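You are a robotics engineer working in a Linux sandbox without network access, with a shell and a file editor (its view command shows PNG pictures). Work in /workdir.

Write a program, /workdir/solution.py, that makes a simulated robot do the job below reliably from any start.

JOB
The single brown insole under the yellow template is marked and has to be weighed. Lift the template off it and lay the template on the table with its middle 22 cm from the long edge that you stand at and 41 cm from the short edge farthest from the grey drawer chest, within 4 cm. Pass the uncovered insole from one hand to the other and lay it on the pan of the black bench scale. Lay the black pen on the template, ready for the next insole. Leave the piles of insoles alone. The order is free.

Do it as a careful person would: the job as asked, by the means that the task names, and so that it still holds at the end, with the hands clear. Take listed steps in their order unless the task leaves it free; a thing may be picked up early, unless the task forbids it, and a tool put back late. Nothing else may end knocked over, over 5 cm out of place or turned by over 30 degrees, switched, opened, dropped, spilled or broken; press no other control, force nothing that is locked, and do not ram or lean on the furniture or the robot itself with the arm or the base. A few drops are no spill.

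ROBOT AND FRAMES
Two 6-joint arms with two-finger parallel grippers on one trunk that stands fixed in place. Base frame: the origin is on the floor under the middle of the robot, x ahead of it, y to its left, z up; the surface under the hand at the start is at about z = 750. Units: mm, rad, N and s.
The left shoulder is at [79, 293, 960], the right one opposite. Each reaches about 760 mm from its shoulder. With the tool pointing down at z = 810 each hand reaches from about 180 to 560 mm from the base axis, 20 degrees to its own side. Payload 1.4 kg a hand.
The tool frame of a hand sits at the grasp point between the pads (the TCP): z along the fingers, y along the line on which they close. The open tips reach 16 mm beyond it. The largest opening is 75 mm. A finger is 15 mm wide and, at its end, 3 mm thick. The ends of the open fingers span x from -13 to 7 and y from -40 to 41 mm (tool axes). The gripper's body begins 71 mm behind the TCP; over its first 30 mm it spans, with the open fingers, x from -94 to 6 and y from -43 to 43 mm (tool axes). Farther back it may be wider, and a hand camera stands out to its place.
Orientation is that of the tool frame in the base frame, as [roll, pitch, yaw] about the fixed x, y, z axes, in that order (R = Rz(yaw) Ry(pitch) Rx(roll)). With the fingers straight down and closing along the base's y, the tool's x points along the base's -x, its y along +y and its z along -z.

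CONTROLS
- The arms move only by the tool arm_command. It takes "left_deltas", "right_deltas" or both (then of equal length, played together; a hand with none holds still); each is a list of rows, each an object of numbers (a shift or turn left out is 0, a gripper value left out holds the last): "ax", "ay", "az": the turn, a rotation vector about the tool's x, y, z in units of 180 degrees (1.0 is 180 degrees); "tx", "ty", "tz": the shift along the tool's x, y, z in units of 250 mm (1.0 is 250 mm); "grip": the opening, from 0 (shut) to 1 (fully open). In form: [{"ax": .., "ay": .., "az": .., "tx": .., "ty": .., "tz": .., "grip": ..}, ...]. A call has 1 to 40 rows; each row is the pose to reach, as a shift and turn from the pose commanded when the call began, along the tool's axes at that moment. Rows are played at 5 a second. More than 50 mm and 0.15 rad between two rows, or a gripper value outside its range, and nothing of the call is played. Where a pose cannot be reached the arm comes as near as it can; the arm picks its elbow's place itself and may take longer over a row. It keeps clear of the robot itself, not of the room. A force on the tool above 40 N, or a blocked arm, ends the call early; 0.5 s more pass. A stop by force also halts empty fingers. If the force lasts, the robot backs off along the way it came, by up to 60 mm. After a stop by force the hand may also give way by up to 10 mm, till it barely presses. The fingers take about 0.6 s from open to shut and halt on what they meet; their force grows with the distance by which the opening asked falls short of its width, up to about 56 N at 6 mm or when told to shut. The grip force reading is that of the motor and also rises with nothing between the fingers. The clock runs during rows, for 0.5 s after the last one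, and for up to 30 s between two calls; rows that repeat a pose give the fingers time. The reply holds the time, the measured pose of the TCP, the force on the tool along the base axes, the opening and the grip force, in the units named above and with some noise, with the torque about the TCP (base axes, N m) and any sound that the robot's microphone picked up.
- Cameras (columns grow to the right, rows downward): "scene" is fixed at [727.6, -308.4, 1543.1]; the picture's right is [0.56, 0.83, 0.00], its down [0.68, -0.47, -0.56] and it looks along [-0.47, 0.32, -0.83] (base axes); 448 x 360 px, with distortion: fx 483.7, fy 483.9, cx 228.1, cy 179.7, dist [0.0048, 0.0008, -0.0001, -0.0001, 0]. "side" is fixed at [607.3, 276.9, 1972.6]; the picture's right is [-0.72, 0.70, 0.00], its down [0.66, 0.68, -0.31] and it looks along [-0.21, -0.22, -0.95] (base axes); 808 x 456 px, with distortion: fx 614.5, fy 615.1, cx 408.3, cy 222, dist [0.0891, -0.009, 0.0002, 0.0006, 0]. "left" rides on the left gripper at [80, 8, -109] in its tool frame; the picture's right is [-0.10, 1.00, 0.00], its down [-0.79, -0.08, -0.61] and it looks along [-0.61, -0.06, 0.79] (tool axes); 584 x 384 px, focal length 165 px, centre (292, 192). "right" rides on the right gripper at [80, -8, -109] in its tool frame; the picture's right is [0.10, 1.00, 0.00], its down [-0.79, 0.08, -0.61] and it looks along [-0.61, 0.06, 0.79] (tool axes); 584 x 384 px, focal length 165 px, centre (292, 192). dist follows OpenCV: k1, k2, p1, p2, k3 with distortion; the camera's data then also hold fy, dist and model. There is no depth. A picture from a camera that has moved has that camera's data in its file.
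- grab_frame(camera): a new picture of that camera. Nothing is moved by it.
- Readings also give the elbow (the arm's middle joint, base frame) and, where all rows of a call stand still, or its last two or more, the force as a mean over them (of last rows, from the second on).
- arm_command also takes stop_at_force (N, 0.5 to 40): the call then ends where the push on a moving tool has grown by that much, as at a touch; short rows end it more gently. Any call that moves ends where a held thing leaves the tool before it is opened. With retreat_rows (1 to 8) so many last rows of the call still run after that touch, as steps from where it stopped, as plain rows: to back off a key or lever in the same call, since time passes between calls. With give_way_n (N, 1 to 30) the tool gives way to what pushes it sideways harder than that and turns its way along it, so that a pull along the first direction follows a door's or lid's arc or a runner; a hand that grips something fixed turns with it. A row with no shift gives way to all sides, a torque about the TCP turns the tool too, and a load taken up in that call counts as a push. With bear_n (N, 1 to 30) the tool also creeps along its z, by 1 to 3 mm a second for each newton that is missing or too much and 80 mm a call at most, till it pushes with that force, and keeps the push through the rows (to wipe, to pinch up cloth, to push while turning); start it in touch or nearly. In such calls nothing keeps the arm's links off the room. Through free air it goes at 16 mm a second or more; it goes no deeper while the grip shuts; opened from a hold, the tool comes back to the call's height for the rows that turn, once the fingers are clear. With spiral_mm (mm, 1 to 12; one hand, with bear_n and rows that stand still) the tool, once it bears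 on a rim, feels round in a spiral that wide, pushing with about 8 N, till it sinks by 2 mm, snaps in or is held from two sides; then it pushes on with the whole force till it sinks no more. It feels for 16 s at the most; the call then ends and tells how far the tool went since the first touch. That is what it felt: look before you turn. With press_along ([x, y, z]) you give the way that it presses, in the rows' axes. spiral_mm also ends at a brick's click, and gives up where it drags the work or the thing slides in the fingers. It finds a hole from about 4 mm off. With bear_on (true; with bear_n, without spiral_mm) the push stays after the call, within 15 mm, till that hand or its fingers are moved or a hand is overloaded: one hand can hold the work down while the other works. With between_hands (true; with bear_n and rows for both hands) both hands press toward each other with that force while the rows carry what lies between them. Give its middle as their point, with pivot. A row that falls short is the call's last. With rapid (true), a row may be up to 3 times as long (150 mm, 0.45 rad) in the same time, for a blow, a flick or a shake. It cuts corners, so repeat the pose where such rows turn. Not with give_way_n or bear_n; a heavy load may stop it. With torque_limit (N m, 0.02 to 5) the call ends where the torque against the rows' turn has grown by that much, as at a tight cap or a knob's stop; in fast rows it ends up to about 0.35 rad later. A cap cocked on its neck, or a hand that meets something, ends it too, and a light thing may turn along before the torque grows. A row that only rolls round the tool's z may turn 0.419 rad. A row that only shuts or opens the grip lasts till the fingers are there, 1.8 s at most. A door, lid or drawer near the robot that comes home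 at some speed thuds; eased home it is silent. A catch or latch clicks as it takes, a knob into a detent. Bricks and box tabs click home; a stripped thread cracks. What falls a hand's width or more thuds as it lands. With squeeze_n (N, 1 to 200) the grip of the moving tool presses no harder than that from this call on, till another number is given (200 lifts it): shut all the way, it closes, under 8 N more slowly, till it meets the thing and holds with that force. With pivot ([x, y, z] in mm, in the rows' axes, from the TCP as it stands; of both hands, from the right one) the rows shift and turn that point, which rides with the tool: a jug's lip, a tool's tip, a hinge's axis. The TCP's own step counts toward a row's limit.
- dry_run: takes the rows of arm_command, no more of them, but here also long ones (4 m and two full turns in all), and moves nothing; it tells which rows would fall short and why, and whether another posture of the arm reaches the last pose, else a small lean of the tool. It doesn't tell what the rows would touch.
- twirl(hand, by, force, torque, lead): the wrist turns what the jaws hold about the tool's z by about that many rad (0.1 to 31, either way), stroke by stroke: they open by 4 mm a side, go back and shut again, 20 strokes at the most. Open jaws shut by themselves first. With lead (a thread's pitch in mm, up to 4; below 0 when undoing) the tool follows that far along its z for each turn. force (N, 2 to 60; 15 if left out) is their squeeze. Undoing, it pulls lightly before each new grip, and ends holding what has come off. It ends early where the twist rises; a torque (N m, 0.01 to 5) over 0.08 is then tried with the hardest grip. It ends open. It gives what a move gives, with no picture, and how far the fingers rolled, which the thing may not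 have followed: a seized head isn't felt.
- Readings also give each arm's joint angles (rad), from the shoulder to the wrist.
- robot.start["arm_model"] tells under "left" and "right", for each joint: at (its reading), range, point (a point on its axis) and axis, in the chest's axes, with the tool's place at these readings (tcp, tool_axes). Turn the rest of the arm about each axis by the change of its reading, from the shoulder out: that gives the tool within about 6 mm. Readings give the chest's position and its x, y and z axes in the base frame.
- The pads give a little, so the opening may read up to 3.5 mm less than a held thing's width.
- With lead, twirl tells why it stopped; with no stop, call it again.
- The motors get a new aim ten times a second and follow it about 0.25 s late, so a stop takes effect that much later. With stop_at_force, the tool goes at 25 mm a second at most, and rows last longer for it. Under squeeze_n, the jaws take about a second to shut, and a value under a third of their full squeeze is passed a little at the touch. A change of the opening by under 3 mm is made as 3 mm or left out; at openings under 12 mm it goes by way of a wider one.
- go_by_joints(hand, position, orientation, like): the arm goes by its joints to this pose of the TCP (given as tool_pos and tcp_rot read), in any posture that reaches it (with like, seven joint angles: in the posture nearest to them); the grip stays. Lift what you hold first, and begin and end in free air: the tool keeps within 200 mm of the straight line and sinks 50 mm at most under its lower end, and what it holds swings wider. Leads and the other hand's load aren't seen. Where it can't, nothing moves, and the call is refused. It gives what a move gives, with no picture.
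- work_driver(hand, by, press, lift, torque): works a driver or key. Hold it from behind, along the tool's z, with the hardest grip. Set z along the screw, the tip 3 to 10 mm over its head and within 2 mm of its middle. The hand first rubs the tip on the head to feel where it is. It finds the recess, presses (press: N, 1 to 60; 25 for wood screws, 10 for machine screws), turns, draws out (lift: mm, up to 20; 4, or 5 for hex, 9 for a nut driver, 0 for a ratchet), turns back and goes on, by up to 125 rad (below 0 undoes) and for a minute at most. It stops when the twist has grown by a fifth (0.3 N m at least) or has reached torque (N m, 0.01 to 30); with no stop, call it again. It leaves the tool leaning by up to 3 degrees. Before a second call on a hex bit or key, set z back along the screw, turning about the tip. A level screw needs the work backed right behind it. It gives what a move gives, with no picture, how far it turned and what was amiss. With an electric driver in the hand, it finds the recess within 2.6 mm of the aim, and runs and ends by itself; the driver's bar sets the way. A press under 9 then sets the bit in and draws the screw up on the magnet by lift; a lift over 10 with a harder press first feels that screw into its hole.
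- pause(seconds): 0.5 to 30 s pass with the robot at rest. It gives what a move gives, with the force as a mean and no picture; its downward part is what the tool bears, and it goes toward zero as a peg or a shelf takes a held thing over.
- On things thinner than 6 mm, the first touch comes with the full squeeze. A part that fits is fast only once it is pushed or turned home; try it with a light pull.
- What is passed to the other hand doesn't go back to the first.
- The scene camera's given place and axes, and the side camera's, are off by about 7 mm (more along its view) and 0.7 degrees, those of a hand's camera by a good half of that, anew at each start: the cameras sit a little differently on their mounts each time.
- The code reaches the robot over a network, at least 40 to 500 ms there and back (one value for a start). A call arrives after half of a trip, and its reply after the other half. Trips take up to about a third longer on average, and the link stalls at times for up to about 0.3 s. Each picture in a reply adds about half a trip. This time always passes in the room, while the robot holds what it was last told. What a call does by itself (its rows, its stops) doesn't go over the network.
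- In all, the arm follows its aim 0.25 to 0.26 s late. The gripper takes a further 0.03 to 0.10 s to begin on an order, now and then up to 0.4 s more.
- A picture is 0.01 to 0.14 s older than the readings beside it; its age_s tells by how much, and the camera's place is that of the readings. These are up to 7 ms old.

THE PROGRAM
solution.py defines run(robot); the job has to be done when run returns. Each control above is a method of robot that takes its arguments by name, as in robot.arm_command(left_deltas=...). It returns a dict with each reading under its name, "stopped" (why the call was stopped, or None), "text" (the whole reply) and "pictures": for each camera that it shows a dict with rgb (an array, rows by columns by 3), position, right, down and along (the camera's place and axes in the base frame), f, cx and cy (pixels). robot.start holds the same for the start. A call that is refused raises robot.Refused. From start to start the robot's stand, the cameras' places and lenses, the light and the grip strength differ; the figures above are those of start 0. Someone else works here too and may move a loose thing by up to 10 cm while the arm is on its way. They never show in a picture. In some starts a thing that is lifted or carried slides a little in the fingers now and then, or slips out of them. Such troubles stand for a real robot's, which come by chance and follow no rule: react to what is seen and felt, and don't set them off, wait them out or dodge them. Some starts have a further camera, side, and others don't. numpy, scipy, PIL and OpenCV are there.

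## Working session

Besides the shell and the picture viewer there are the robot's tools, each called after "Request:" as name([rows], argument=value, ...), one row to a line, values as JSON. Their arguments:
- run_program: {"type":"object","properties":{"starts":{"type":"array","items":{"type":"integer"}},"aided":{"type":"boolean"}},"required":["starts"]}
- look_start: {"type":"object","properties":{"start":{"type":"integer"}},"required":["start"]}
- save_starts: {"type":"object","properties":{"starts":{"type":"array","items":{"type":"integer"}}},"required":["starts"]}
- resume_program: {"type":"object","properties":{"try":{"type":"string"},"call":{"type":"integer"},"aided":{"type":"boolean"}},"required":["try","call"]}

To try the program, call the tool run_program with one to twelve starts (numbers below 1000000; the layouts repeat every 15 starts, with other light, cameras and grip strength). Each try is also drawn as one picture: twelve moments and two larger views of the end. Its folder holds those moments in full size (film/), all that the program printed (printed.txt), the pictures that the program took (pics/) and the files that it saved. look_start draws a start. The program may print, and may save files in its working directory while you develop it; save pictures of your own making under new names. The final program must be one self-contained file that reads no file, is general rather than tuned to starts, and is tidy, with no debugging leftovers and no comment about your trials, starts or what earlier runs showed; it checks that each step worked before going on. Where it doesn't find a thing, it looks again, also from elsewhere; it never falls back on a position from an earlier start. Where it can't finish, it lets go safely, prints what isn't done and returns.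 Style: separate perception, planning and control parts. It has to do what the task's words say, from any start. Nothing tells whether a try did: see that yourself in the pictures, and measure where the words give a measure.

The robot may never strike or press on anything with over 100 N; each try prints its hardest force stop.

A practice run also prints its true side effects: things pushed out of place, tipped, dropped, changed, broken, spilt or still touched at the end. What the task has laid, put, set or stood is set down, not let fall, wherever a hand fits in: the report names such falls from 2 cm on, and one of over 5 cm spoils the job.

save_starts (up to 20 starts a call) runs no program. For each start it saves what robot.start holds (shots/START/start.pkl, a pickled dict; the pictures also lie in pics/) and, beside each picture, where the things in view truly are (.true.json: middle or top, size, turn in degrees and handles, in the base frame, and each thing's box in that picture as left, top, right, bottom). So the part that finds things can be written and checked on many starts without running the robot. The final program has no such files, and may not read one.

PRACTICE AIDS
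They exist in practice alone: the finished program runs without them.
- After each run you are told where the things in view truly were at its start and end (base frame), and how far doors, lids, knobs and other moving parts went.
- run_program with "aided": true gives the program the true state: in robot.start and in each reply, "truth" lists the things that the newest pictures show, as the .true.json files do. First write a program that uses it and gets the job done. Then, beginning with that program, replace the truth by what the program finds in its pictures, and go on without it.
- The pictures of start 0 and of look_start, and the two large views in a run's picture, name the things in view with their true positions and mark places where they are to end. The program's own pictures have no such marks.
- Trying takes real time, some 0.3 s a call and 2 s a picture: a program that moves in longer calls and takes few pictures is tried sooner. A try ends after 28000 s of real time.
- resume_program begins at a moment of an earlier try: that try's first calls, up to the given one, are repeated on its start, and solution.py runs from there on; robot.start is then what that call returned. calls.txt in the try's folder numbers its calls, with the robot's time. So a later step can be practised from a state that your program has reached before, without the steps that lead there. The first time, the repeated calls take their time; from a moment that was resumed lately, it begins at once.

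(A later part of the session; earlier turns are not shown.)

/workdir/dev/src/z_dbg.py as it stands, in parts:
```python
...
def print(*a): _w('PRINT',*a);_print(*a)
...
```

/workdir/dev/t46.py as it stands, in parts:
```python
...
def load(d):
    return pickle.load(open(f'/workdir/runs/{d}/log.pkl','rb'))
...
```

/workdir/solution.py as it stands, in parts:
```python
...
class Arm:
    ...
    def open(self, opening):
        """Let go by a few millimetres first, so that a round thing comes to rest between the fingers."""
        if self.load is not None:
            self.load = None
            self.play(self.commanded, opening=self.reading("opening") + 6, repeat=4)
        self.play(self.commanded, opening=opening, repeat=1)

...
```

View /workdir/dev/out/m175.png

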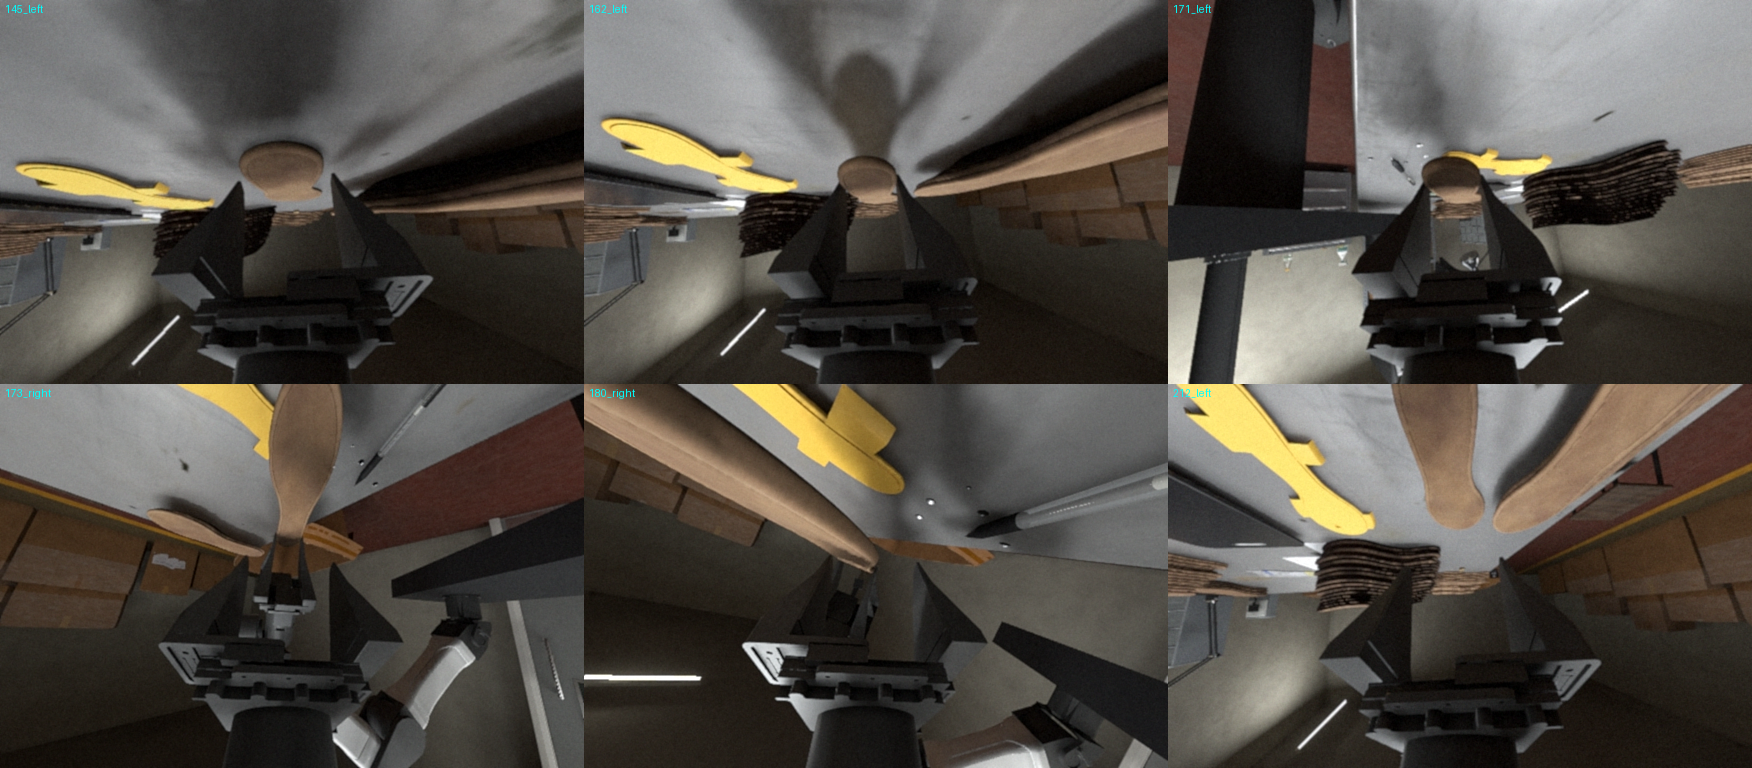

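```bash
cd /workdir && for k in 167_left 171_left 173_right 180_right 247_left 249_right 252_right 254_right 261_right; do echo $k; python3 -c "
import json;d=json.load(open('runs/050_start175/pics/$k.json'));print({k:v for k,v in d.items()})"; done; sed -n 325,545p solution.py
```

```text
167_left
{'position': [533.3, 262.6, 858.8], 'right': [0.9684, -0.2418, 0.0602], 'down': [-0.1052, -0.1776, 0.9785], 'along': [-0.2259, -0.9539, -0.1975], 'f': 165.0, 'cx': 292.0, 'cy': 192.0, 'age_s': 0.051}
171_left
{'position': [527.8, 248.4, 852.6], 'right': [0.9682, -0.2451, 0.0508], 'down': [-0.0952, -0.1725, 0.9804], 'along': [-0.2315, -0.954, -0.1904], 'f': 165.0, 'cx': 292.0, 'cy': 192.0, 'age_s': 0.038}
173_right
{'position': [453.1, -144.7, 954.2], 'right': [-0.9905, 0.1172, -0.0714], 'down': [-0.0481, 0.1901, 0.9806], 'along': [0.1284, 0.9747, -0.1827], 'f': 165.0, 'cx': 292.0, 'cy': 192.0, 'age_s': 0.05}
180_right
{'position': [414.2, -86.6, 819.9], 'right': [-0.8862, 0.2648, -0.3803], 'down': [-0.3935, 0.0031, 0.9194], 'along': [0.2446, 0.9643, 0.1013], 'f': 165.0, 'cx': 292.0, 'cy': 192.0, 'age_s': 0.035}
247_left
{'position': [531.4, 252.3, 849.3], 'right': [0.9681, -0.2418, 0.0667], 'down': [-0.0965, -0.1134, 0.9888], 'along': [-0.2315, -0.9637, -0.1331], 'f': 165.0, 'cx': 292.0, 'cy': 192.0, 'age_s': 0.05}
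249_right
{'position': [456.5, -143.9, 956.1], 'right': [-0.991, 0.1136, -0.0712], 'down': [-0.0485, 0.1914, 0.9803], 'along': [0.125, 0.9749, -0.1841], 'f': 165.0, 'cx': 292.0, 'cy': 192.0, 'age_s': 0.052}
252_right
{'position': [450.2, -109.6, 896.6], 'right': [-0.9802, 0.1635, -0.1113], 'down': [-0.0964, 0.0967, 0.9906], 'along': [0.1728, 0.9817, -0.079], 'f': 165.0, 'cx': 292.0, 'cy': 192.0, 'age_s': 0.044}
254_right
{'position': [454.8, -95.0, 865.9], 'right': [-0.9813, 0.147, -0.1237], 'down': [-0.1123, 0.083, 0.9902], 'along': [0.1558, 0.9857, -0.0649], 'f': 165.0, 'cx': 292.0, 'cy': 192.0, 'age_s': 0.053}
261_right
{'position': [458.9, -85.0, 851.1], 'right': [-0.9841, 0.1306, -0.1199], 'down': [-0.1055, 0.1121, 0.9881], 'along': [0.1425, 0.9851, -0.0966], 'f': 165.0, 'cx': 292.0, 'cy': 192.0, 'age_s': 0.023}
    (75.8, 45.6, -0.1, -2.1), (60.4, 45.7, -0.1, -2.1), (43, 44.3, 0, -2.1), (25, 37.5, 0.6, -1.4),
    (5.1, 28.7, 1.6, -0.4), (-15.1, 24.9, 3.2, 1.1), (-30.3, 25.1, 4.2, 2.2),
    (-49.5, 27.3, 5.1, 3), (-70.6, 29.9, 4.6, 2.5), (-90.7, 30.2, 3, 1), (-105.7, 27.5, 2, 0),
    (-117.9, 20, 1.4, -0.6), (-125, 9, 1, -1),
]), rest=6.0, patch=brown_patch, rim=brownness, least_fit=0.65)

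UNCOVERED = replace(INSOLE, rim=warmth)     # the insole's rim while the template lies on it
OFFERED = replace(INSOLE, rim=lambda rgb: brownness(rgb) * (1 - redness(rgb)), least_match=0.3,
                  least_fit=0.55)           # held out to the other hand: squashed, and seen against the floor
INSOLE_UNDER_TEMPLATE = pose([6, 7, -4])
TEMPLATE_ON_INSOLE = pose([0, 0, 9], rot([np.radians(2.5), 0, 0]))      # over the table
TEMPLATE_ON_TABLE = 6.0

PEN = Thing("pen", Outline(     # its black parts: cone and grip, core, button
    rod((-71.5, 1.3), (-56, 4.5), (-50, 5), (-22, 5)), rod((30, 3), (55.5, 3)), rod((64, 4.3), (74, 4.3)),
), rest=5.0, patch=black_streak, rim=darkness, band=8.0, slender=True, least_match=0.3, least_fit=0.55)

SCALE_SIZE = np.array([220.0, 170.0])
SCALE = Thing("scale", Outline(rounded_rectangle(*SCALE_SIZE, 20)), rest=PAN_Z - TABLE_Z,
              patch=black_patch, rim=darkness, solid=False, least_match=0.25, least_fit=0.45)
DISPLAY = [(x, y, 0) for x in range(-90, -64, 4) for y in range(-26, 27, 4)]    # on the scale


# ======================================================================================
# Perception: finding and fitting
# ======================================================================================

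REACHES = (14, 10, 6, 4, 3, 2, 2)       # pixels within which a fit seeks edges, round by round
WIDE_REACHES = (16, 12, 10, 8, 6, 4, 3, 2, 2)
NARROW_REACHES = (5, 4, 3, 2, 2)
GOOD_FIT = 0.6                          # of a thing whose place is roughly known
SURE_FIT = 0.82


@dataclass
class Sighting:
    pose: np.ndarray
    quality: float              # 0 to 1
    width: float = 1.0          # under 1 where a grip squashes the thing


def search(view, thing, centre, radius, z, width=1.0):
    """The level poses at height z, within radius of centre, that match the picture; best first."""
    step = 2.0
    colours, seen, xy = view.from_above(centre, radius + thing.outline.radius + 2 * thing.band, z, step)
    evidence = ((thing.patch(colours) - 0.5 * (not thing.slender)) * seen).astype(np.float32)
    scores, yaws = 0.0, 0
    for yaw in range(0, 180, 3):
        kernel = thing.outline.kernel(yaw, step, thing.band, thing.solid, width)
        for turn, turned_kernel in ((0, kernel), (180, kernel[::-1, ::-1].copy())):
            match = cv2.matchTemplate(evidence, turned_kernel, cv2.TM_CCORR)
            scores, yaws = np.maximum(scores, match), np.where(match > scores, yaw + turn, yaws)
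    border = len(kernel) // 2
    xy = xy[border:-border, border:-border]
    scores[norm(xy - centre, axis=2) > radius] = 0
    found = []
    while len(found) < 3 and scores.max() > thing.least_match:
        peak = np.unravel_index(scores.argmax(), scores.shape)
        found.append(Sighting(flat_pose(xy[peak], z, yaws[peak]), scores[peak], width))
        scores[norm(xy - xy[peak], axis=2) < 50] = 0
    return found


def find_steps(feature, pixels, normals, reach):
    """How far along each normal the feature falls off most, and by how much."""
    offsets = np.arange(-reach - 2, reach + 2.01, 0.5)
    profiles = sample(feature, pixels[:, None] + offsets[None, :, None] * normals[:, None])
    step_filter = np.array([0.5, 1, 1, 0.6, 0, -0.6, -1, -1, -0.5]) / 3.1
    fall = np.lib.stride_tricks.sliding_window_view(profiles, 9, axis=1) @ step_filter
    offsets = offsets[4:-4]
    peak = np.clip(np.argmax(fall * (1 - 0.3 * (offsets / reach) ** 2), 1), 1, len(offsets) - 2)
    before, top, after = (fall[np.arange(len(fall)), peak + k] for k in (-1, 0, 1))
    between = np.clip(0.5 * (before - after) / np.minimum(before - 2 * top + after, -1e-6), -1, 1)
    return offsets[peak] + 0.5 * between, top


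def adjust(misfit, values, spread, weights, softness):
    """One robust least-squares step on `values`, which are expected within `spread` of zero."""
    now = misfit(values)
    slopes = np.array([(misfit(values + 1e-3 * nudge) - now) / 1e-3 for nudge in np.diag(spread)]).T
    weights = weights / (softness ** 2 + now ** 2)
    normal = slopes.T @ (slopes * weights[:, None]) + np.eye(len(values))
    return values - spread * np.linalg.solve(normal, slopes.T @ (weights * now) + values / spread)


def nudged(frame, values):
    return pose(frame[:3, 3] + values[:3], rot(values[3:6]) @ frame[:3, :3])


def fit(view, thing, guess, width=1.0, reaches=REACHES, held=False):
    """The full pose near `guess` that lays the thing's rim on the edges in the picture.
    A `held` thing is fitted in the tool frame, and can only slide and swing between the pads."""
    feature = thing.rim(view.rgb)
    lean = 0.03 if thing.slender else 0.15
    leeway = (8, 2, 8, 0.015, lean, 0.015) if held else (50, 50, 20, lean, lean, 0.5)
    spread = np.array([*leeway, 0.02 if width < 1 else 1e-4])
    values = np.zeros(7)

    def frame(v):
        return nudged(guess, v) @ np.diag([1, width + v[6], 1, 1])

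    for reach in reaches:
        points, pixels, normals, weights = thing.outline.silhouette(view, frame(values))
        if len(points) < 12:
            return Sighting(guess, 0.0, width)
        ranges = norm(apply(frame(values), points) - view.camera[:3, 3], axis=1)
        grain = np.maximum(0.7 * view.focal[0] / ranges, 1)
        offsets, falls = find_steps(feature, pixels, normals * grain[:, None], reach)
        edges, clear = pixels + normals * (grain * offsets)[:, None], falls > 0.25

        def misfit(v):
            return ((view.project(points, frame(v)) - edges) * normals).sum(1) / grain

        for _ in range(4):
            values = adjust(misfit, values, spread, weights * clear, max(0.6, reach / 3))
    agreed = clear & (abs(misfit(values)) < 1.2)
    quality = weights @ agreed / max(weights.sum(), 0.2 * len(thing.outline.upper))
    return Sighting(nudged(guess, values), quality, width + values[6])


def identify(view, thing, expected, z, known=None, radius=160.0, width=1.0):
    """The thing in a hand's view, at about height z and near its expected pose, or None.
    Where it is `known` to have been last, it may be half hidden."""
    guesses = [match.pose for match in search(view, thing, expected[:2, 3], radius, z, width)]
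    too_high = 45 if thing.slender else 24      # the top of a pile is higher than that
    half_hidden = None
    for guess in guesses + [expected]:
        found = fit(view, thing, guess, width, WIDE_REACHES)
        if not -30 < found.pose[2, 3] - z < too_high:
            continue
        if found.quality > thing.least_fit:
            return found
        if found.quality > 0.47 and known is not None and apart(found.pose, known) < 20:
            half_hidden = half_hidden or found
    return half_hidden


def refit(view, thing, last, width=1.0, held=False):
    """The best fit near the last pose. A wide reach may catch on things behind, so a narrow one is
    tried as well; a slender thing may have one end propped up."""
    fits = [fit(view, thing, last, width, reaches, held) for reaches in (REACHES, NARROW_REACHES)]
    if thing.slender and not held and max(one.quality for one in fits) < 0.7:
        fits += [fit(view, thing, last @ pose([0, 0, 9], rot([0, pitch, 0]))) for pitch in (0.12, -0.12)]
    return max(fits, key=lambda one: one.quality)


def fit_held(view, tool, thing, last, width, grip_y):
    """A held thing in the tool frame, where it was last or swung about the fingertips, or None.
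    It takes a sure fit to believe that it has swung, unless it has sagged under its own weight."""
    for swing in (0, 0.3, -0.3):
        guess = pivoted(np.eye(4), (0, swing, 0)) @ last
        now = refit(view.within(tool), thing, guess, width, held=True)
        between_fingers = abs(apply(inv(now.pose), TIP)[1] - grip_y * width) < 6
        likely = angle_between(now.pose, last) < 3.5 or (tool @ (now.pose - last))[2, 3] < -5
        if between_fingers and now.quality > (GOOD_FIT if likely else SURE_FIT):
            return now
    return None


def uprighting(view, up):
    """The turn about a view's camera that makes the direction `up` vertical."""
    eye = view.camera[:3, 3]
    return pose(eye) @ pose(rotation=rot(np.cross(up, [0, 0, 1]))) @ pose(-eye)


def level_by(view, template):
    """Turn a hand's view about its camera until the table under the sighted template lies level,
    and return the height at which the table then lies."""
    grounds = [template @ pose([0, 0, -TEMPLATE_ON_TABLE])]
    insole = fit(view, UNCOVERED, template @ INSOLE_UNDER_TEMPLATE)
    if insole.quality > GOOD_FIT:
        grounds = [template @ inv(TEMPLATE_ON_INSOLE), insole.pose @ pose([0, 0, -INSOLE.rest])]
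    turn = uprighting(view, np.mean([ground[:3, 2] for ground in grounds], axis=0))
    view.camera = turn @ view.camera
    return np.mean([(turn @ ground)[2, 3] for ground in grounds])


def pan_of(view, scale):
    """The pan's pose, with its x pointing away from the scale's pale green display."""
    def green(frame):
        return np.mean(sample(view.rgb, view.project(DISPLAY, frame)[None])[0] @ [-0.5, 1, -0.5])

    ends = (scale, scale @ flat_pose((0, 0), 0, 180))
    return levelled(max(ends, key=green) @ pose([PAN_OFFSET, 0, 0]))


def share_taken(view, taken, points, frame):
    """How many of these points, given in `frame`, the view shows in front of a marked pixel."""
    return sample(taken * view.free, view.project(points, frame)[None]).mean()


def fuller_side(plus, minus):
    """+1 or -1 for the side whose room is clearly more taken than the other's, else 0."""
    return np.sign(plus - minus) if max(plus, minus) > max(0.1, 2 * min(plus, minus)) else 0


def cramped_finger(view, tool, opening):
    """The side, along the tool's y, where a finger has no room beside the insole: at its tip for
    the template or the scale, higher up for a pile."""
    low = (black_patch(view.rgb) > 0.6) | (yellowness(view.rgb) > 0.6)
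    high = brown_patch(view.rgb) > 0.5

    def share(taken, side, lowest, highest):
        flank = np.array([(6 - rise * across, side * (opening / 2 + 8 + 0.29 * rise), 16 - rise)
                          for rise in range(0, 61, 3) for across in np.linspace(0, 1, 6)])
        heights = apply(tool, flank)[:, 2] - apply(tool, flank[0])[2]
        return share_taken(view, taken, flank[(lowest <= heights) & (heights <= highest)], tool)

    return fuller_side(*(max(share(low, side, -1, 12), share(high, side, 30, 44)) for side in (1, -1)))


def overhung_side(view, insole):
    """The side, along the insole's y, where a leaning pile reaches to it or over it."""
    piles = brown_patch(view.rgb) > 0.5
    lanes = ([(x, 52 * side, 30) for x in range(-100, 101, 5)] for side in (1, -1))
    return fuller_side(*(share_taken(view, piles, lane, insole) for lane in lanes))


# ======================================================================================
# Perception: the table's edges
# ======================================================================================
```

```bash
cd /workdir && sed -n 1,324p solution.py
```

```text
"""Uncover the marked insole, pass it from hand to hand onto the scale, and lay the pen on the template.

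Perception fits the things' outlines to pictures, planning chooses grips and poses that the arms reach,
control moves one arm, and the job strings these together, checks each step and repeats what failed.

Lengths are in mm. A pose is a 4 x 4 matrix, in the base frame unless said otherwise. Headings,
yaws and tilts are in degrees, rotation vectors in rad.
"""
from contextlib import suppress
from copy import copy
from dataclasses import dataclass, replace
from itertools import product
from typing import Callable

import cv2
import numpy as np
from numpy.linalg import inv, norm
from scipy.spatial.transform import Rotation

TABLE_Z = 750.0
FROM_LONG_EDGE = 220.0      # where the template's middle belongs
FROM_SHORT_EDGE = 410.0
PAN_Z = TABLE_Z + 18.0
PAN_OFFSET = 18.0           # from the scale's middle to the pan's, away from the display
TIP = np.array([6.0, 0.0, 16.0])    # the fingers' lowest corner when they lean, in the tool frame


class Setback(Exception):
    """A step did not work; it may be tried again."""


class OutOfReach(Setback):
    """No arm gets to the pose."""


# ======================================================================================
# Geometry
# ======================================================================================

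def rot(vector):
    return cv2.Rodrigues(np.asarray(vector, float))[0]


def rotvec(matrix):
    return Rotation.from_matrix(matrix).as_rotvec()


def pose(position=(0, 0, 0), rotation=np.eye(3)):
    result = np.eye(4)
    result[:3, :3], result[:3, 3] = rotation, position
    return result


def flat_pose(xy, z, yaw):
    return pose([xy[0], xy[1], z], rot([0, 0, np.radians(yaw)]))


def raised(frame, height):
    return pose([0, 0, height]) @ frame


def pivoted(tool, turn):
    """A tool's pose after a turn about its fingertips, in its own axes; +y stands it up."""
    return tool @ pose(TIP) @ pose(rotation=rot(turn)) @ pose(-TIP)


def apply(frame, points):
    return np.asarray(points) @ frame[:3, :3].T + frame[:3, 3]


def direction(yaw):
    return np.array([np.cos(np.radians(yaw)), np.sin(np.radians(yaw))])


def bearing(vector):
    return np.degrees(np.arctan2(vector[1], vector[0]))


def yaw_of(frame):
    return bearing(frame[:2, 0])


def levelled(frame):
    return flat_pose(frame[:2, 3], frame[2, 3], yaw_of(frame))


def angle_between(one, other):
    return np.degrees(norm(rotvec(one[:3, :3] @ other[:3, :3].T)))


def distance(one, other):
    return norm(one[:3, 3] - other[:3, 3])


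def apart(one, other):
    """Horizontal distance between two poses."""
    return norm(one[:2, 3] - other[:2, 3])


# ======================================================================================
# Perception: pictures and colours
# ======================================================================================

def sample(image, pixels):
    pixels = pixels.astype(np.float32)
    return cv2.remap(image, pixels[..., 0], pixels[..., 1], cv2.INTER_LINEAR,
                     borderMode=cv2.BORDER_REPLICATE)


def balanced(rgb):
    """The picture without its colour cast and at a set exposure, taking the steel table for pale grey."""
    rgb = rgb.astype(np.float32)
    pixels = cv2.blur(rgb, (3, 3))[::3, ::3].reshape(-1, 3) + 1
    pale = pixels[pixels.min(1) >= np.percentile(pixels.min(1), 70)]
    tints, cast = pale / pale.mean(1, keepdims=True), np.ones(3)
    for tolerance in (0.3, 0.15, 0.08, 0.05):
        alike = (norm(tints - cast, axis=1) < tolerance) & (pale.max(1) < 250)
        if alike.sum() > 20:
            cast = np.median(tints[alike], axis=0)
    gain = np.clip(150 / np.median(pale), 0.75, 1.5)
    return (gain * np.where(rgb.min(-1, keepdims=True) > 250, rgb, rgb / cast)).astype(np.float32)


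class View:
    """A picture with its camera's pose and lens; `free` marks the pixels that show the room."""

    def __init__(self, picture):
        self.rgb = balanced(picture["rgb"])
        axes = np.array([picture["right"], picture["down"], picture["along"]]).T
        self.camera = pose(picture["position"], Rotation.from_matrix(axes).as_matrix())
        self.focal = np.array([picture["f"], picture.get("fy", picture["f"])])
        self.centre = np.array([picture["cx"], picture["cy"]]) - 0.5
        self.radial = picture.get("dist", (0.0, 0.0))[:2]
        self.free = np.zeros(self.rgb.shape[:2], np.float32)
        self.free[3:-3, 3:-3] = 1

    def within(self, frame):
        """The same view, with `frame` in the place of the base frame."""
        other = copy(self)
        other.camera = inv(frame) @ self.camera
        return other

    def project(self, points, frame=np.eye(4)):
        """Pixels of points given in `frame`; those behind the camera fall outside the picture."""
        local = apply(inv(self.camera) @ frame, points)
        ray = local[..., :2] / np.maximum(local[..., 2:], 1e-3)
        square = np.minimum((ray * ray).sum(-1, keepdims=True), 1.5)
        ray = ray * (1 + self.radial[0] * square + self.radial[1] * square ** 2)
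        return np.clip(ray * self.focal + self.centre, -3000, 3000)

    def from_above(self, centre, half, z, step):
        """A square of the plane at height z as seen from above (columns along x, rows along y):
        its colours, which of them are in view, and the points they belong to."""
        offsets = step * np.arange(-int(half / step), int(half / step) + 1)
        xy = np.stack(np.meshgrid(centre[0] + offsets, centre[1] + offsets), -1)
        pixels = self.project(np.dstack([xy, np.full(xy.shape[:2], z)]))
        return sample(self.rgb, pixels), sample(self.free, pixels) > 0.5, xy


def disc(size):
    return cv2.getStructuringElement(cv2.MORPH_ELLIPSE, (size, size))


def yellowness(rgb):
    r, g, b = np.moveaxis(rgb, -1, 0)
    return np.clip(((g - b) - 0.75 * (r - g)) / (r + g + b + 150) / 0.12, 0, 1.2)


def warmth(rgb):
    return np.clip((rgb[..., 0] - rgb[..., 2]) / (rgb[..., 0] + rgb[..., 2] + 60) / 0.2, 0, 1.2)


def redness(rgb):
    """High on the floor and on cardboard, low on all that lies on the table."""
    red, green = np.moveaxis(cv2.blur(rgb, (3, 3)), -1, 0)[:2]
    return np.clip(((red - green) / (red + green + 10) - 0.135) / 0.05, 0, 1)


def brownness(rgb):
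    return warmth(rgb) * np.clip(1.3 - 1.6 * yellowness(rgb), 0, 1)


def brown_patch(rgb):
    return np.minimum(1.6 * brownness(rgb), 1) * (1 - redness(rgb))


def darkness(rgb):
    return -np.log(rgb.max(-1) + 20)


def black_patch(rgb):
    """Colourless and much darker than the table near by."""
    shade = rgb.max(-1)
    near = cv2.blur(cv2.dilate(cv2.medianBlur(shade, 5), disc(15)), (9, 9))
    return np.clip((0.85 - shade / np.maximum(near, 90)) / 0.4, 0, 1) * (1 - np.minimum(2 * warmth(rgb), 1))


def black_streak(rgb):
    """Thin, dark, and with table or template on both sides."""
    shade = rgb.max(-1)
    level = cv2.morphologyEx(shade, cv2.MORPH_CLOSE, disc(13))
    ground = cv2.medianBlur(np.clip(rgb, 0, 255).astype(np.uint8), 15).astype(np.float32)
    contrast = np.clip((1 - shade / (level + 1)) / 0.5, 0, 1)
    return contrast * np.clip((ground.max(-1) - 55) / 30, 0, 1) * np.clip(1.5 - 3 * brownness(ground), 0, 1)


# ======================================================================================
# Perception: the things' shapes
# ======================================================================================

class Outline:
    """A flat thing, as counter-clockwise rings of corners in its own frame. A corner is
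    (x, y, top z, bottom z), with a fifth number where its bottom stands out in y."""

    SPACING = 4.0

    def __init__(self, *rings):
        rings = [np.array([(*corner, 0)[:5] for corner in ring], float) for ring in rings]
        self.tops = [ring[:, :3] for ring in rings]
        self.bottoms = [np.c_[ring[:, 0], ring[:, 1] + ring[:, 4], ring[:, 3]] for ring in rings]
        self.radius = max(norm(top[:, :2], axis=1).max() for top in self.tops)
        samples = []
        for top, bottom in zip(self.tops, self.bottoms):
            for this in range(len(top)):
                side = top[this] - top[this - 1]
                count = round(norm(side[:2]) / self.SPACING)
                for back in (np.arange(count) + 0.5) / max(count, 1):
                    samples.append((top[this] - back * side,
                                    bottom[this] - back * (bottom[this] - bottom[this - 1]),
                                    side / norm(side)))
        self.upper, self.lower, self.tangent = np.moveaxis(np.array(samples), 1, 0)

    def silhouette(self, view, frame):
        """The rim as the view shows it: points, their pixels, outward normals and weights."""
        eye = apply(inv(frame), view.camera[:3, 3])
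        flank_seen = (np.cross(self.tangent, self.upper - self.lower) * (eye - self.upper)).sum(1) > 0
        points = np.where(flank_seen[:, None], self.lower, self.upper)
        pixels = view.project(points, frame)
        along = view.project(points + self.tangent, frame) - pixels
        length = norm(along, axis=1) + 1e-9
        normals = np.c_[-along[:, 1], along[:, 0]] / length[:, None]
        body = np.zeros(view.free.shape, np.uint8)
        for top, bottom in zip(self.tops, self.bottoms):
            a, b = (np.round(16 * view.project(ring, frame)).astype(np.int32) for ring in (top, bottom))
            cv2.fillPoly(body, [a], 255, shift=4)
            for flank in np.stack([a, np.roll(a, -1, 0), np.roll(b, -1, 0), b], 1):
                cv2.fillConvexPoly(body, flank, 255, shift=4)
        outermost = sample(body, (pixels + 2 * normals)[None])[0] < 128
        seen = outermost & (sample(view.free, pixels[None])[0] > 0.5)
        return points[seen], pixels[seen], normals[seen], np.minimum(length[seen] * self.SPACING / 3, 1)

    def kernel(self, yaw, step, band, solid, width):
        """A filter that weighs the inside (all of it if solid, else a band) against a band outside."""
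        half = int((self.radius + band) / step) + 2
        mask = np.zeros((2 * half + 1, 2 * half + 1), np.uint8)
        for top in self.tops:
            corners = apply(flat_pose((0, 0), 0, yaw), top * [1, width, 1])[:, :2] / step + half
            cv2.fillPoly(mask, [np.round(16 * corners).astype(np.int32)], 1, shift=4)
        brush = disc(2 * round(band / step) + 1)
        inside = mask if solid else mask - cv2.erode(mask, brush)
        outside = cv2.dilate(mask, brush) - mask
        return (inside / inside.sum() - outside / outside.sum()).astype(np.float32)


def rounded_rectangle(length, width, radius):
    return [(*(np.sign(direction(45 + quarter)) * [length / 2 - radius, width / 2 - radius]
               + radius * direction(quarter + part)), 0, 0)
            for quarter in (0, 90, 180, 270) for part in (0, 30, 60, 90)]


def rod(*sections):
    """The ring of a round bar along x, from its (x, radius) sections."""
    def half(sections, sign):
        x, radius = sections[-1]
        return [(x, sign * radius, 0.1, -0.1) for x, radius in sections] + [(x, 0, radius, -radius)]

    return half(sections, -1) + half(sections[::-1], 1)


@dataclass(frozen=True, eq=False)
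class Thing:
    name: str
    outline: Outline
    rest: float                 # height of its origin over what it lies on
    patch: Callable             # 1 on the thing and 0 round it, in a view from above
    rim: Callable               # falls off at its rim, in any picture
    band: float = 10.0
    solid: bool = True
    slender: bool = False       # too thin for a picture to tell how it leans
    least_match: float = 0.4    # of a search, to be worth a closer look
    least_fit: float = 0.7      # of a fit, to be believed


# The template and the insole have their x from heel to toe, the pen from tip to button.
TEMPLATE = Thing("template", Outline([
    (-115.5, 1, 0.8, -0.2), (-114.7, -3.6, 0.8, -0.2), (-113.1, -8.4, 1, -0.1),
    (-108.7, -14.4, 1.3, 0.2), (-100.3, -19, 1.9, 0.8), (-90, -19.6, 2.6, 1.5),
    (-80, -19.7, 3.3, 2.2), (-80, -32.9, 3.3, 2.2), (-80, -34.4, 2.4, -3.2, -2.3),
    (-52.4, -31.3, 4.2, -1.4, -2.3), (-52.4, -29.8, 5.1, 4), (-52.4, -18.4, 5.1, 4),
    (-39.9, -17.1, 4.8, 3.8), (-25, -15.9, 3.5, 2.5), (-10.1, -16.8, 2.7, 1.7),
    (-0.1, -18.8, 1.9, 0.8), (10.2, -21.6, 1.1, 0.1), (15.8, -25.2, 0.8, -0.2),
    (15.8, -34.8, 0.8, -0.2), (15.8, -36.3, 0, -5.7, -2.3), (30, -43.1, -0.7, -6.3, -2.3),
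    (45, -47.9, -0.8, -6.5, -2.3), (58.4, -49.1, -0.8, -6.4, -2.3), (58.4, -47.6, 0.1, -0.9),
    (58.4, -39.5, 0.1, -0.9), (70.1, -40.1, 0.1, -1), (85.1, -36.9, 0, -1),
    (100.5, -29.6, 0.1, -0.9), (111.2, -18.9, 0.2, -0.8), (114.3, -10.1, 0.3, -0.8),
    (115.5, -2, 0.3, -0.7), (113.7, 9.3, 0.3, -0.8), (107.3, 20.2, 0.2, -0.8),
    (99.8, 26.7, 0.1, -0.9), (92.1, 32.2, 0, -1), (92.1, 39.4, 0, -1),
    (92.1, 40.9, -0.9, -6.5, 2.3), (80, 45.4, -0.8, -6.5, 2.3), (65, 48.1, -0.8, -6.4, 2.3),
    (47.1, 48.8, -0.8, -6.4, 2.3), (47.1, 47.3, 0.1, -1), (47.1, 39.9, 0.1, -1),
    (34.7, 36.6, 0, -1), (19.8, 31, 0.7, -0.4), (4.8, 25, 1.4, 0.4), (-10.1, 20.9, 2.7, 1.7),
    (-25, 19.6, 3.5, 2.5), (-43.1, 20.4, 4.9, 3.9), (-43.1, 34.4, 4.9, 3.9),
    (-43.1, 35.9, 4, -1.6, 2.3), (-64.7, 36.2, 3.5, -2.1, 2.3), (-64.7, 34.7, 4.4, 3.4),
    (-64.7, 21.4, 4.4, 3.4), (-85, 21.9, 2.9, 1.9), (-100.2, 20.7, 1.9, 0.9),
    (-108.3, 16.4, 1.3, 0.3), (-113, 10.8, 1, -0.1), (-114.7, 5.6, 0.8, -0.2),
]), rest=8.0, patch=lambda rgb: np.minimum(1.5 * yellowness(rgb), 1), rim=yellowness)

INSOLE = Thing("insole", Outline([
    (-127, -1, 0.9, -1.1), (-125.7, -8.9, 1, -1.1), (-122.1, -16.7, 1.2, -0.9),
    (-114.1, -25.3, 1.6, -0.4), (-100.9, -31, 2.3, 0.2), (-85.7, -33.5, 3.4, 1.4),
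    (-65.5, -33.1, 4.7, 2.7), (-45.4, -32.9, 5.1, 3.1), (-25.2, -33.2, 3.9, 1.8),
    (-5, -35.3, 2.4, 0.4), (15, -39.9, 1, -1), (35.2, -44.6, 0.2, -1.8), (60.5, -45.7, -0.1, -2.1),
    (80.4, -42.3, -0.1, -2.1), (100.8, -34, 0, -2), (117.1, -21, 0.1, -1.9),
    (125.4, -6.6, 0.2, -1.9), (127, 5, 0.2, -1.8), (125.3, 12.9, 0.2, -1.8),
    (121.6, 21.1, 0.2, -1.9), (111.5, 31.8, 0.1, -2), (96.1, 40.5, 0, -2.1),
```

```bash
cd /workdir && sed -n 900,1335p solution.py
```

```text
def turned(frame, turns):
    return [frame @ flat_pose((0, 0), 0, turn) for turn in turns]


def pan_targets(pan):
    """Across the scale by choice, which leaves its display and button free."""
    return turned(raised(pan, INSOLE.rest), (-90, -75, -105, -60, 90, 75, 60, -30, 0, 30, 180, 150, -150))


def pen_targets(template):
    """Along the template by choice, else across its forefoot, where it is wide and flat."""
    return (turned(template @ pose([20, 1, 2 + PEN.rest]), (0, 180))
            + turned(template @ pose([55, 1, PEN.rest]), (45, 225, 90, 270, -45, 135)))


def pen_grips(tries):
    """By its middle, else nearer the hand for more reach; narrower and elsewhere after failed tries."""
    grip = PEN_GRIP if tries < 3 else replace(PEN_GRIP, x=15 * (tries % 3 - 1), opening=22, slack=5)
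    reaching = [replace(grip, x=-18, tilt=44), replace(grip, x=18, heading=180, tilt=44)]
    return grip.variants((30, 38)) + reaching


# ======================================================================================
# Control
# ======================================================================================

TRAVEL_Z = TABLE_Z + 110.0          # fingertip height at which an empty hand crosses the table
FULL_OPENING = 75.0


class Link:
    """The robot and its latest readings."""

    def __init__(self, robot):
        self.robot, self.readings = robot, robot.start

    def command(self, **arguments):
        try:
            self.readings = self.robot.arm_command(**arguments)
        except self.robot.Refused as refusal:
            raise Setback(f"a move was refused: {refusal}") from None
        return self.readings

    def go_by_joints(self, **arguments):
        with suppress(self.robot.Refused):
            self.readings = self.robot.go_by_joints(**arguments)

    def pause(self, seconds):
        self.readings = self.robot.pause(seconds=seconds)

    def view(self, camera):
        return View(self.robot.grab_frame(camera=camera)["pictures"][camera])


class Arm:
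    """One arm with its gripper and camera."""

    def __init__(self, link, side):
        self.link, self.side = link, side
        self.kinematics = Kinematics(link.readings, side)
        self.mount = Sighting(nominal_mount(side), 0.0)
        self.commanded = self.tool
        self.load = None
        sign = 1 if side == "left" else -1
        self.parking = tool_pose((270, 380 * sign, TABLE_Z + 230), 15 * sign, 0)

    def reading(self, name):
        return self.link.readings[f"{self.side}_{name}"]

    @property
    def tool(self):
        return pose(self.reading("tool_pos"), Rotation.from_euler("xyz", self.reading("tcp_rot")).as_matrix())

    @property
    def tip(self):
        return apply(self.tool, TIP)

    def feels(self, grip):
        """Whether the fingers press on something as wide as this grip expects."""
        return grip.holds[0] < self.reading("opening") < grip.holds[1] and self.reading("grasp_force") > 2

    def check_load(self):
        """Raise a setback if what the hand held is gone."""
        if self.load is None or self.feels(self.load.grip):
            return
        self.link.pause(1.0)
        if not self.feels(self.load.grip):
            lost, self.load = self.load, None
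            raise Setback(f"the {lost.thing.name} slipped out of the {self.side} hand")

    def play(self, target, step=35.0, opening=None, repeat=0, **options):
        """Take the commanded pose straight to the target; return why the call was stopped, if it was."""
        change = inv(self.commanded) @ target
        shift, turn = change[:3, 3], rotvec(change[:3, :3])
        count = int(np.clip(np.ceil(max(norm(shift) / step, norm(turn) / 0.12)), 1, 40 - repeat))
        rows = []
        for share in np.minimum(np.arange(1, count + repeat + 1) / count, 1):
            values = np.r_[shift / 250, turn / np.pi] * share
            rows.append(dict(zip(("tx", "ty", "tz", "ax", "ay", "az"), values.tolist())))
            if opening is not None:
                rows[-1]["grip"] = min(opening / FULL_OPENING, 1.0)
        reply = self.link.command(**{f"{self.side}_deltas": rows}, **options)
        self.commanded = target
        if reply["stopped"] or "out of reach" in reply["text"] or distance(self.tool, target) > 32:
            self.stay()
        return reply["stopped"]

    def stay(self):
        """Make the pose that the hand has got to its commanded one, from which the next rows count."""
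        self.commanded = self.tool
        self.link.go_by_joints(hand=self.side, position=list(self.reading("tool_pos")),
                               orientation=list(self.reading("tcp_rot")),
                               like=list(self.reading("joint angles")))

    def move(self, target, **options):
        """Like play, but a stop is a setback, unless it was a false alarm about the load."""
        for _ in range(3):
            stopped = self.play(target, **options)
            self.check_load()
            if not stopped:
                return
            if "left the tool" not in stopped:
                break
        raise Setback(f"the {self.side} arm was {stopped}")

    def settle(self, target, tolerance=2.0, **options):
        """Go to the target, correcting for the sag and friction of the soft joints."""
        for attempt in range(5):
            tool = self.tool
            offset = self.commanded[:3, 3] - tool[:3, 3]
            twist = rotvec(self.commanded[:3, :3] @ tool[:3, :3].T)
            if attempt == 0 and abs(target[2, 3] - tool[2, 3]) > 30:
                offset, twist = np.zeros(3), np.zeros(3)
            self.move(nudged(target, np.r_[np.clip(offset, -20, 20), np.clip(twist, -0.06, 0.06)]), **options)
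            if norm(self.tip - apply(target, TIP)) < tolerance:
                return
        if norm(self.tip - apply(target, TIP)) > 15:
            raise Setback(f"the {self.side} hand does not get to its place")

    def rise(self, height, **options):
        self.move(raised(self.tool, height), **options)

    def travel(self, target, **options):
        """Take an empty hand to a pose, keeping it over the things on the table."""
        if apart(self.tool, target) > 40 or angle_between(self.tool, target) > 25:
            if self.tip[2] < TRAVEL_Z - 25:
                self.rise(TRAVEL_Z - self.tip[2])
            if angle_between(self.tool, target) > 110:
                self.move(self.parking)     # the short way round may lead past the wrist's limit
            if apply(target, TIP)[2] < TRAVEL_Z - 25:
                self.move(raised(target, TRAVEL_Z - 25 - apply(target, TIP)[2]), **options)
        self.move(target, **options)
        if distance(self.tool, target) > 20 or angle_between(self.tool, target) > 6:
            self.settle(target, 10)

    def park(self):
        if apart(self.tool, self.parking) > 20:
            self.travel(self.parking, opening=FULL_OPENING)

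    def touch_down(self, depth):
        """Sink plumb in small steps until the hand stays behind its command, at most by `depth`."""
        plumb, floor, free_lag = self.tip[:2], self.tool[2, 3] - depth, 17.0
        for _ in range(int(depth / 2.5) + 16):
            before = self.tool[2, 3]
            self.move(pose([*np.clip(0.5 * (plumb - self.tip[:2]), -1, 1), -2.5]) @ self.commanded)
            now = self.tool[2, 3]
            lag = now - self.commanded[2, 3]
            if before - now > 1.5 and lag < 16:
                free_lag = max(lag, 5.0)
            if lag > free_lag + 4:
                return True
            if now <= floor:
                break
        return False

    def close(self, grip):
        """Shut the fingers where they are; tell whether they hold the thing."""
        for _ in range(3):
            if not self.play(self.commanded, opening=0, repeat=3, squeeze_n=grip.squeeze):
                break
        return self.feels(grip)

    def open(self, opening):
        """Let go by a few millimetres first, so that a round thing comes to rest between the fingers."""
        if self.load is not None:
            self.load = None
            self.play(self.commanded, opening=self.reading("opening") + 6, repeat=4)
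        self.play(self.commanded, opening=opening, repeat=1)

    def look(self, calibrate=False):
        """A picture from the hand's camera, and the tool's pose at that moment."""
        view = self.link.view(self.side)
        nominal, opening = nominal_mount(self.side), self.reading("opening")
        tool = view.camera @ inv(nominal)
        if calibrate:
            self.mount = max(self.mount, fit_mount(view, nominal, opening), key=lambda mount: mount.quality)
        view.camera = tool @ self.mount.pose
        mask_gripper(view, tool, opening)
        return view, tool


# ======================================================================================
# The job
# ======================================================================================

WORK_AREA = np.array([450.0, 0.0]), 400.0       # middle and radius of what the hands can get at
CAMERA_TRUST = {"left": 1.0, "side": 0.6, "scene": 0.1}
TRIES = 8
TASKS = {
    TEMPLATE: "laying the template at its place on the table",
    INSOLE: "passing the insole from hand to hand onto the scale",
    PEN: "laying the pen on the template",
}


class Job:
    """The three steps, and what is known about the table so far."""

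    def __init__(self, robot):
        self.link = Link(robot)
        self.left, self.right = self.arms = Arm(self.link, "left"), Arm(self.link, "right")
        self.fixed_cameras = [name for name in ("side", "scene") if name in robot.start["pictures"]]
        self.fixed_views = {}   # their latest views
        self.places = {}        # where a hand's camera last saw each thing
        self.goal = self.pan = None
        self.passed = False     # whether the insole has changed hands
        self.laid = set()       # the things that have been laid, and not been found amiss since
        self.tries = dict.fromkeys(TASKS, 0)

    # ---- looking

    def look_from(self, arms, xy, headings, **where):
        """Take one of the hands to a lookout; return its arm and its view."""
        arm, lookout = plan_lookout(arms, np.asarray(xy), headings, **where)
        for other in self.arms:
            if other is not arm:
                other.park()
        arm.travel(lookout, opening=FULL_OPENING)
        return arm, arm.look(calibrate=True)[0]

    def surveys(self):
        """Groups of views of the work area: the fixed cameras', then the hands' from several places."""
        for arm in self.arms:
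            arm.park()
        self.fixed_views = {name: self.link.view(name) for name in self.fixed_cameras}
        yield self.fixed_views.values()
        for arm, xy in ((self.left, (470, 120)), (self.right, (420, -80)), (self.left, (560, 220)),
                        (self.right, (380, -220)), (self.left, (560, 20))):
            yield [self.look_from([arm], xy, (-30, 0), z=TABLE_Z + 200)[1]]

    def candidates(self, thing):
        """Poses where a thing may lie, the likeliest first."""
        if thing in self.places:
            yield self.places[thing]
        offered = []
        for views in self.surveys():
            found = [one for view in views for one in search(view, thing, *WORK_AREA, TABLE_Z + thing.rest)]
            for one in sorted(found, key=lambda one: -one.quality)[:4]:
                if all(apart(one.pose, other) > 50 for other in offered):
                    offered.append(one.pose)
                    yield one.pose

    def on_scale(self, place):
        return self.pan is not None and apart(place, self.pan) < 100

    def sight(self, view, thing, expected):
        """Note where a hand's view shows a thing that lies near `expected`; tell whether it does."""
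        z = (PAN_Z if thing is not SCALE and self.on_scale(expected) else TABLE_Z) + thing.rest
        found = identify(view, thing, expected, z, self.places.get(thing))
        if found:
            self.places[thing] = levelled(found.pose) if thing.slender else found.pose
        return found is not None

    def locate(self, thing, arms, turn=0.0):
        """Find a thing with a hand's camera, by choice looking along it turned by `turn`.
        Return that arm and its view."""
        for expected in self.candidates(thing):
            for again in (True, False):
                headings = yaw_of(expected) + turn + np.array([0, 180, 90, -90])
                try:
                    arm, view = self.look_from(arms, expected[:2, 3], headings)
                except OutOfReach:
                    break
                if not self.sight(view, thing, expected):
                    break
                found = self.places[thing]
                askew = abs(direction(yaw_of(found) - yaw_of(expected))[1])
                if not again or (apart(found, expected) < 45 and askew < 0.35):
                    return arm, view
                expected = found
        raise Setback(f"the {thing.name} is not to be seen")

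    def follow(self, arm, thing, seen_as=None, width=1.0):
        """Refit a thing that the hand is closing in on; return the fingertips' place in its frame."""
        view, tool = arm.look()
        last = self.places[thing]
        now = refit(view, seen_as or thing, last, width)
        lenience = 0.05 * np.clip(self.tries[thing] - 2, 0, 3)      # it may lie awkwardly after a fall
        if now.quality < GOOD_FIT - lenience or apart(now.pose, last) > 25:
            raise Setback(f"the {thing.name} has moved")
        self.places[thing] = levelled(now.pose) if thing.slender else now.pose
        return apply(inv(self.places[thing]) @ tool, TIP)

    def inspect_load(self, arm):
        """See how the held thing sits in the fingers now, where it may have swung; return the view."""
        arm.check_load()
        load = arm.load
        view, tool = arm.look()
        width = min(arm.reading("opening") / load.grip.soft_width, 1) if load.grip.soft_width else 1.0
        now = fit_held(view, tool, load.thing, load.in_hand, width, load.grip.y)
        if now:
            load.in_hand, load.width = now.pose, now.width
        self.places[load.thing] = tool @ load.in_hand
        return view

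    def measure_table(self):
        """Work out the template's place from the table's edges, each seen twice if possible."""
        self.locate(TEMPLATE, [self.left])
        template = self.places[TEMPLATE]
        fronts, sides = [], []

        def note(rim, camera):
            front = long_edge(rim)
            if front:
                fronts.append((front, CAMERA_TRUST[camera]))
            side = short_edge(rim, front or agreeing(fronts)[0][0], template[:2, 3]) if fronts else None
            if side:
                sides.append((side, CAMERA_TRUST[camera]))

        for camera, view in self.fixed_views.items():
            note(table_rim(view), camera)
        ahead = bearing(fronts[0][0].normal) if fronts else yaw_of(template)
        for aside, back in ((70, 95), (130, 95), (40, 160), (100, 200)):
            xy = template[:2, 3] + aside * direction(ahead + 90)
            _, view = self.look_from([self.left], xy, (ahead, ahead + 20), back=back, z=TABLE_Z + 170)
            z = level_by(view, self.places[TEMPLATE]) if self.sight(view, TEMPLATE, template) else TABLE_Z
            note(table_rim(view, z), "left")
            if min(weight_of(agreeing(fronts)), weight_of(agreeing(sides))) >= 2 * CAMERA_TRUST["left"]:
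                break
        if not (fronts and sides):
            raise Setback("the table's corner is not to be seen")
        self.goal = template_goal(agreeing(fronts), agreeing(sides))
        self.places[INSOLE] = levelled(template) @ INSOLE_UNDER_TEMPLATE

    def find_pan(self):
        _, view = self.locate(SCALE, [self.right], 90)
        self.pan = pan_of(view, self.places[SCALE])

    def calibrate(self, arm):
        """Show the fingers to their camera against the bare table."""
        for shift in (0, 50, -50):
            if arm.mount.quality < 0.8:
                xy = apply(self.goal, [shift - 70, -30, 0])[:2]
                self.look_from([arm], xy, (0, -30, 30), back=0, z=TABLE_Z + 85)

    # ---- handling

    def line_up(self, arm, thing, grip, heights, slope=0.0, **looks):
        """Bring the open fingers down over the thing in stages, looking at each."""
        for height in (*heights, heights[-1], heights[-1]):
            last = height == heights[-1]
            arm.settle(grip.at(self.places[thing], height, slope * (height - heights[-1])),
                       1.2 if last else 3.0, opening=grip.opening)
            for other in self.arms:
                other.check_load()
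            tip = self.follow(arm, thing, **looks)
            if last and abs(tip[1] - grip.y) < grip.slack / 3 and abs(tip[2] - height) < 3:
                break
        return tip

    def reach_down(self, arm, thing, grip):
        """Lower the fingers on a lying thing until they touch; return their place in its frame."""
        top, place = grip.heights[1], self.places[thing]
        if angle_between(arm.tool, grip.at(place)) > 35:
            arm.travel(grip.at(place, 100))
        tip = self.line_up(arm, thing, grip, (top + 40, top + 14, top + 6))
        arm.touch_down(tip[2] - grip.heights[0])
        return self.follow(arm, thing)

    def seize(self, arm, thing, grip, tip, haven):
        """Shut the fingers on a thing that they stand astride of."""
        if abs(tip[1] - grip.y) > grip.slack or tip[2] > grip.heights[1]:
            raise Setback(f"the fingers are not astride the {thing.name}")
        place = self.places[thing]
        in_hand = inv(arm.tool) @ place
        if not arm.close(grip):
            raise Setback(f"the fingers missed the {thing.name}")
        lean = rotvec((inv(levelled(place)) @ place)[:3, :3])
        arm.load = Load(thing, grip, in_hand, rot(np.clip(lean, -0.07, 0.07)), haven)

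    def swing_heel(self, arm, side):
        """Push the insole's heel to one side, along its y."""
        pushes = [replace(HEEL_PUSH, y=side * HEEL_PUSH.y, roll=side * HEEL_PUSH.roll, tilt=tilt)
                  for tilt in (12, 20, 28, 36)]
        push = plan_move([arm], pushes, self.places[INSOLE])[1]
        arm.travel(push.at(levelled(self.places[INSOLE]), 65), opening=FULL_OPENING)
        self.sight(arm.look()[0], INSOLE, self.places[INSOLE])
        place = levelled(self.places[INSOLE])
        arm.settle(push.at(place, 18), 2.5, opening=push.opening)
        if not arm.touch_down(45):
            raise Setback("the table beside the insole is not to be felt")
        height = arm.tip[2] + 2 - place[2, 3]
        for x, y in HEEL_PUSH_PATH:
            arm.settle(replace(push, x=x, y=side * y).at(place, height), 4, step=6)
        arm.move(pose(place[:3, :3] @ (-20, 0, 70)) @ arm.tool, step=20)
        self.places[INSOLE] = place @ flat_pose((25, 12 * side), 0, -16 * side)

    def approach(self, thing, arms, grips, targets):
        """Choose an arm, a grip and a target, and look at the thing from over that grip."""
        looking, view = self.locate(thing, arms, grips[0].heading)
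        arm, grip, target = plan_move(arms, grips, self.places[thing], targets)
        if arm is not looking or angle_between(arm.tool, grip.at(self.places[thing])) > 35:
            _, view = self.locate(thing, [arm], grip.heading)
            _, grip, target = plan_move([arm], grips, self.places[thing], targets)
        return arm, grip, target, view

    def lift(self, arm, thing, grip, draw):
        """Take a lying thing and lift it, after drawing it over the table by `draw`, in its own frame."""
        tip = self.reach_down(arm, thing, grip)
        place = levelled(self.places[thing])
        self.seize(arm, thing, grip, tip, place @ pose(draw))
        if any(draw):
            arm.rise(8)
            arm.move(pose(place[:3, :3] @ draw) @ arm.commanded, step=8)
        arm.settle(raised(arm.tool, CARRY - 8 * any(draw)), 6, step=12)
        self.inspect_load(arm)

    def pick(self, thing, grips, targets):
        """Lift a thing with a grip that also serves one of the targets; return the arm and that target."""
        arm, grip, target, _ = self.approach(thing, self.arms, grips, targets)
        draw = (0, 0, 0)
        if self.pan is not None and not self.on_scale(self.places[thing]):
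            draw = plan_off_scale(thing, self.places[thing], self.places[SCALE])
        self.lift(arm, thing, grip, draw)
        return arm, target
```

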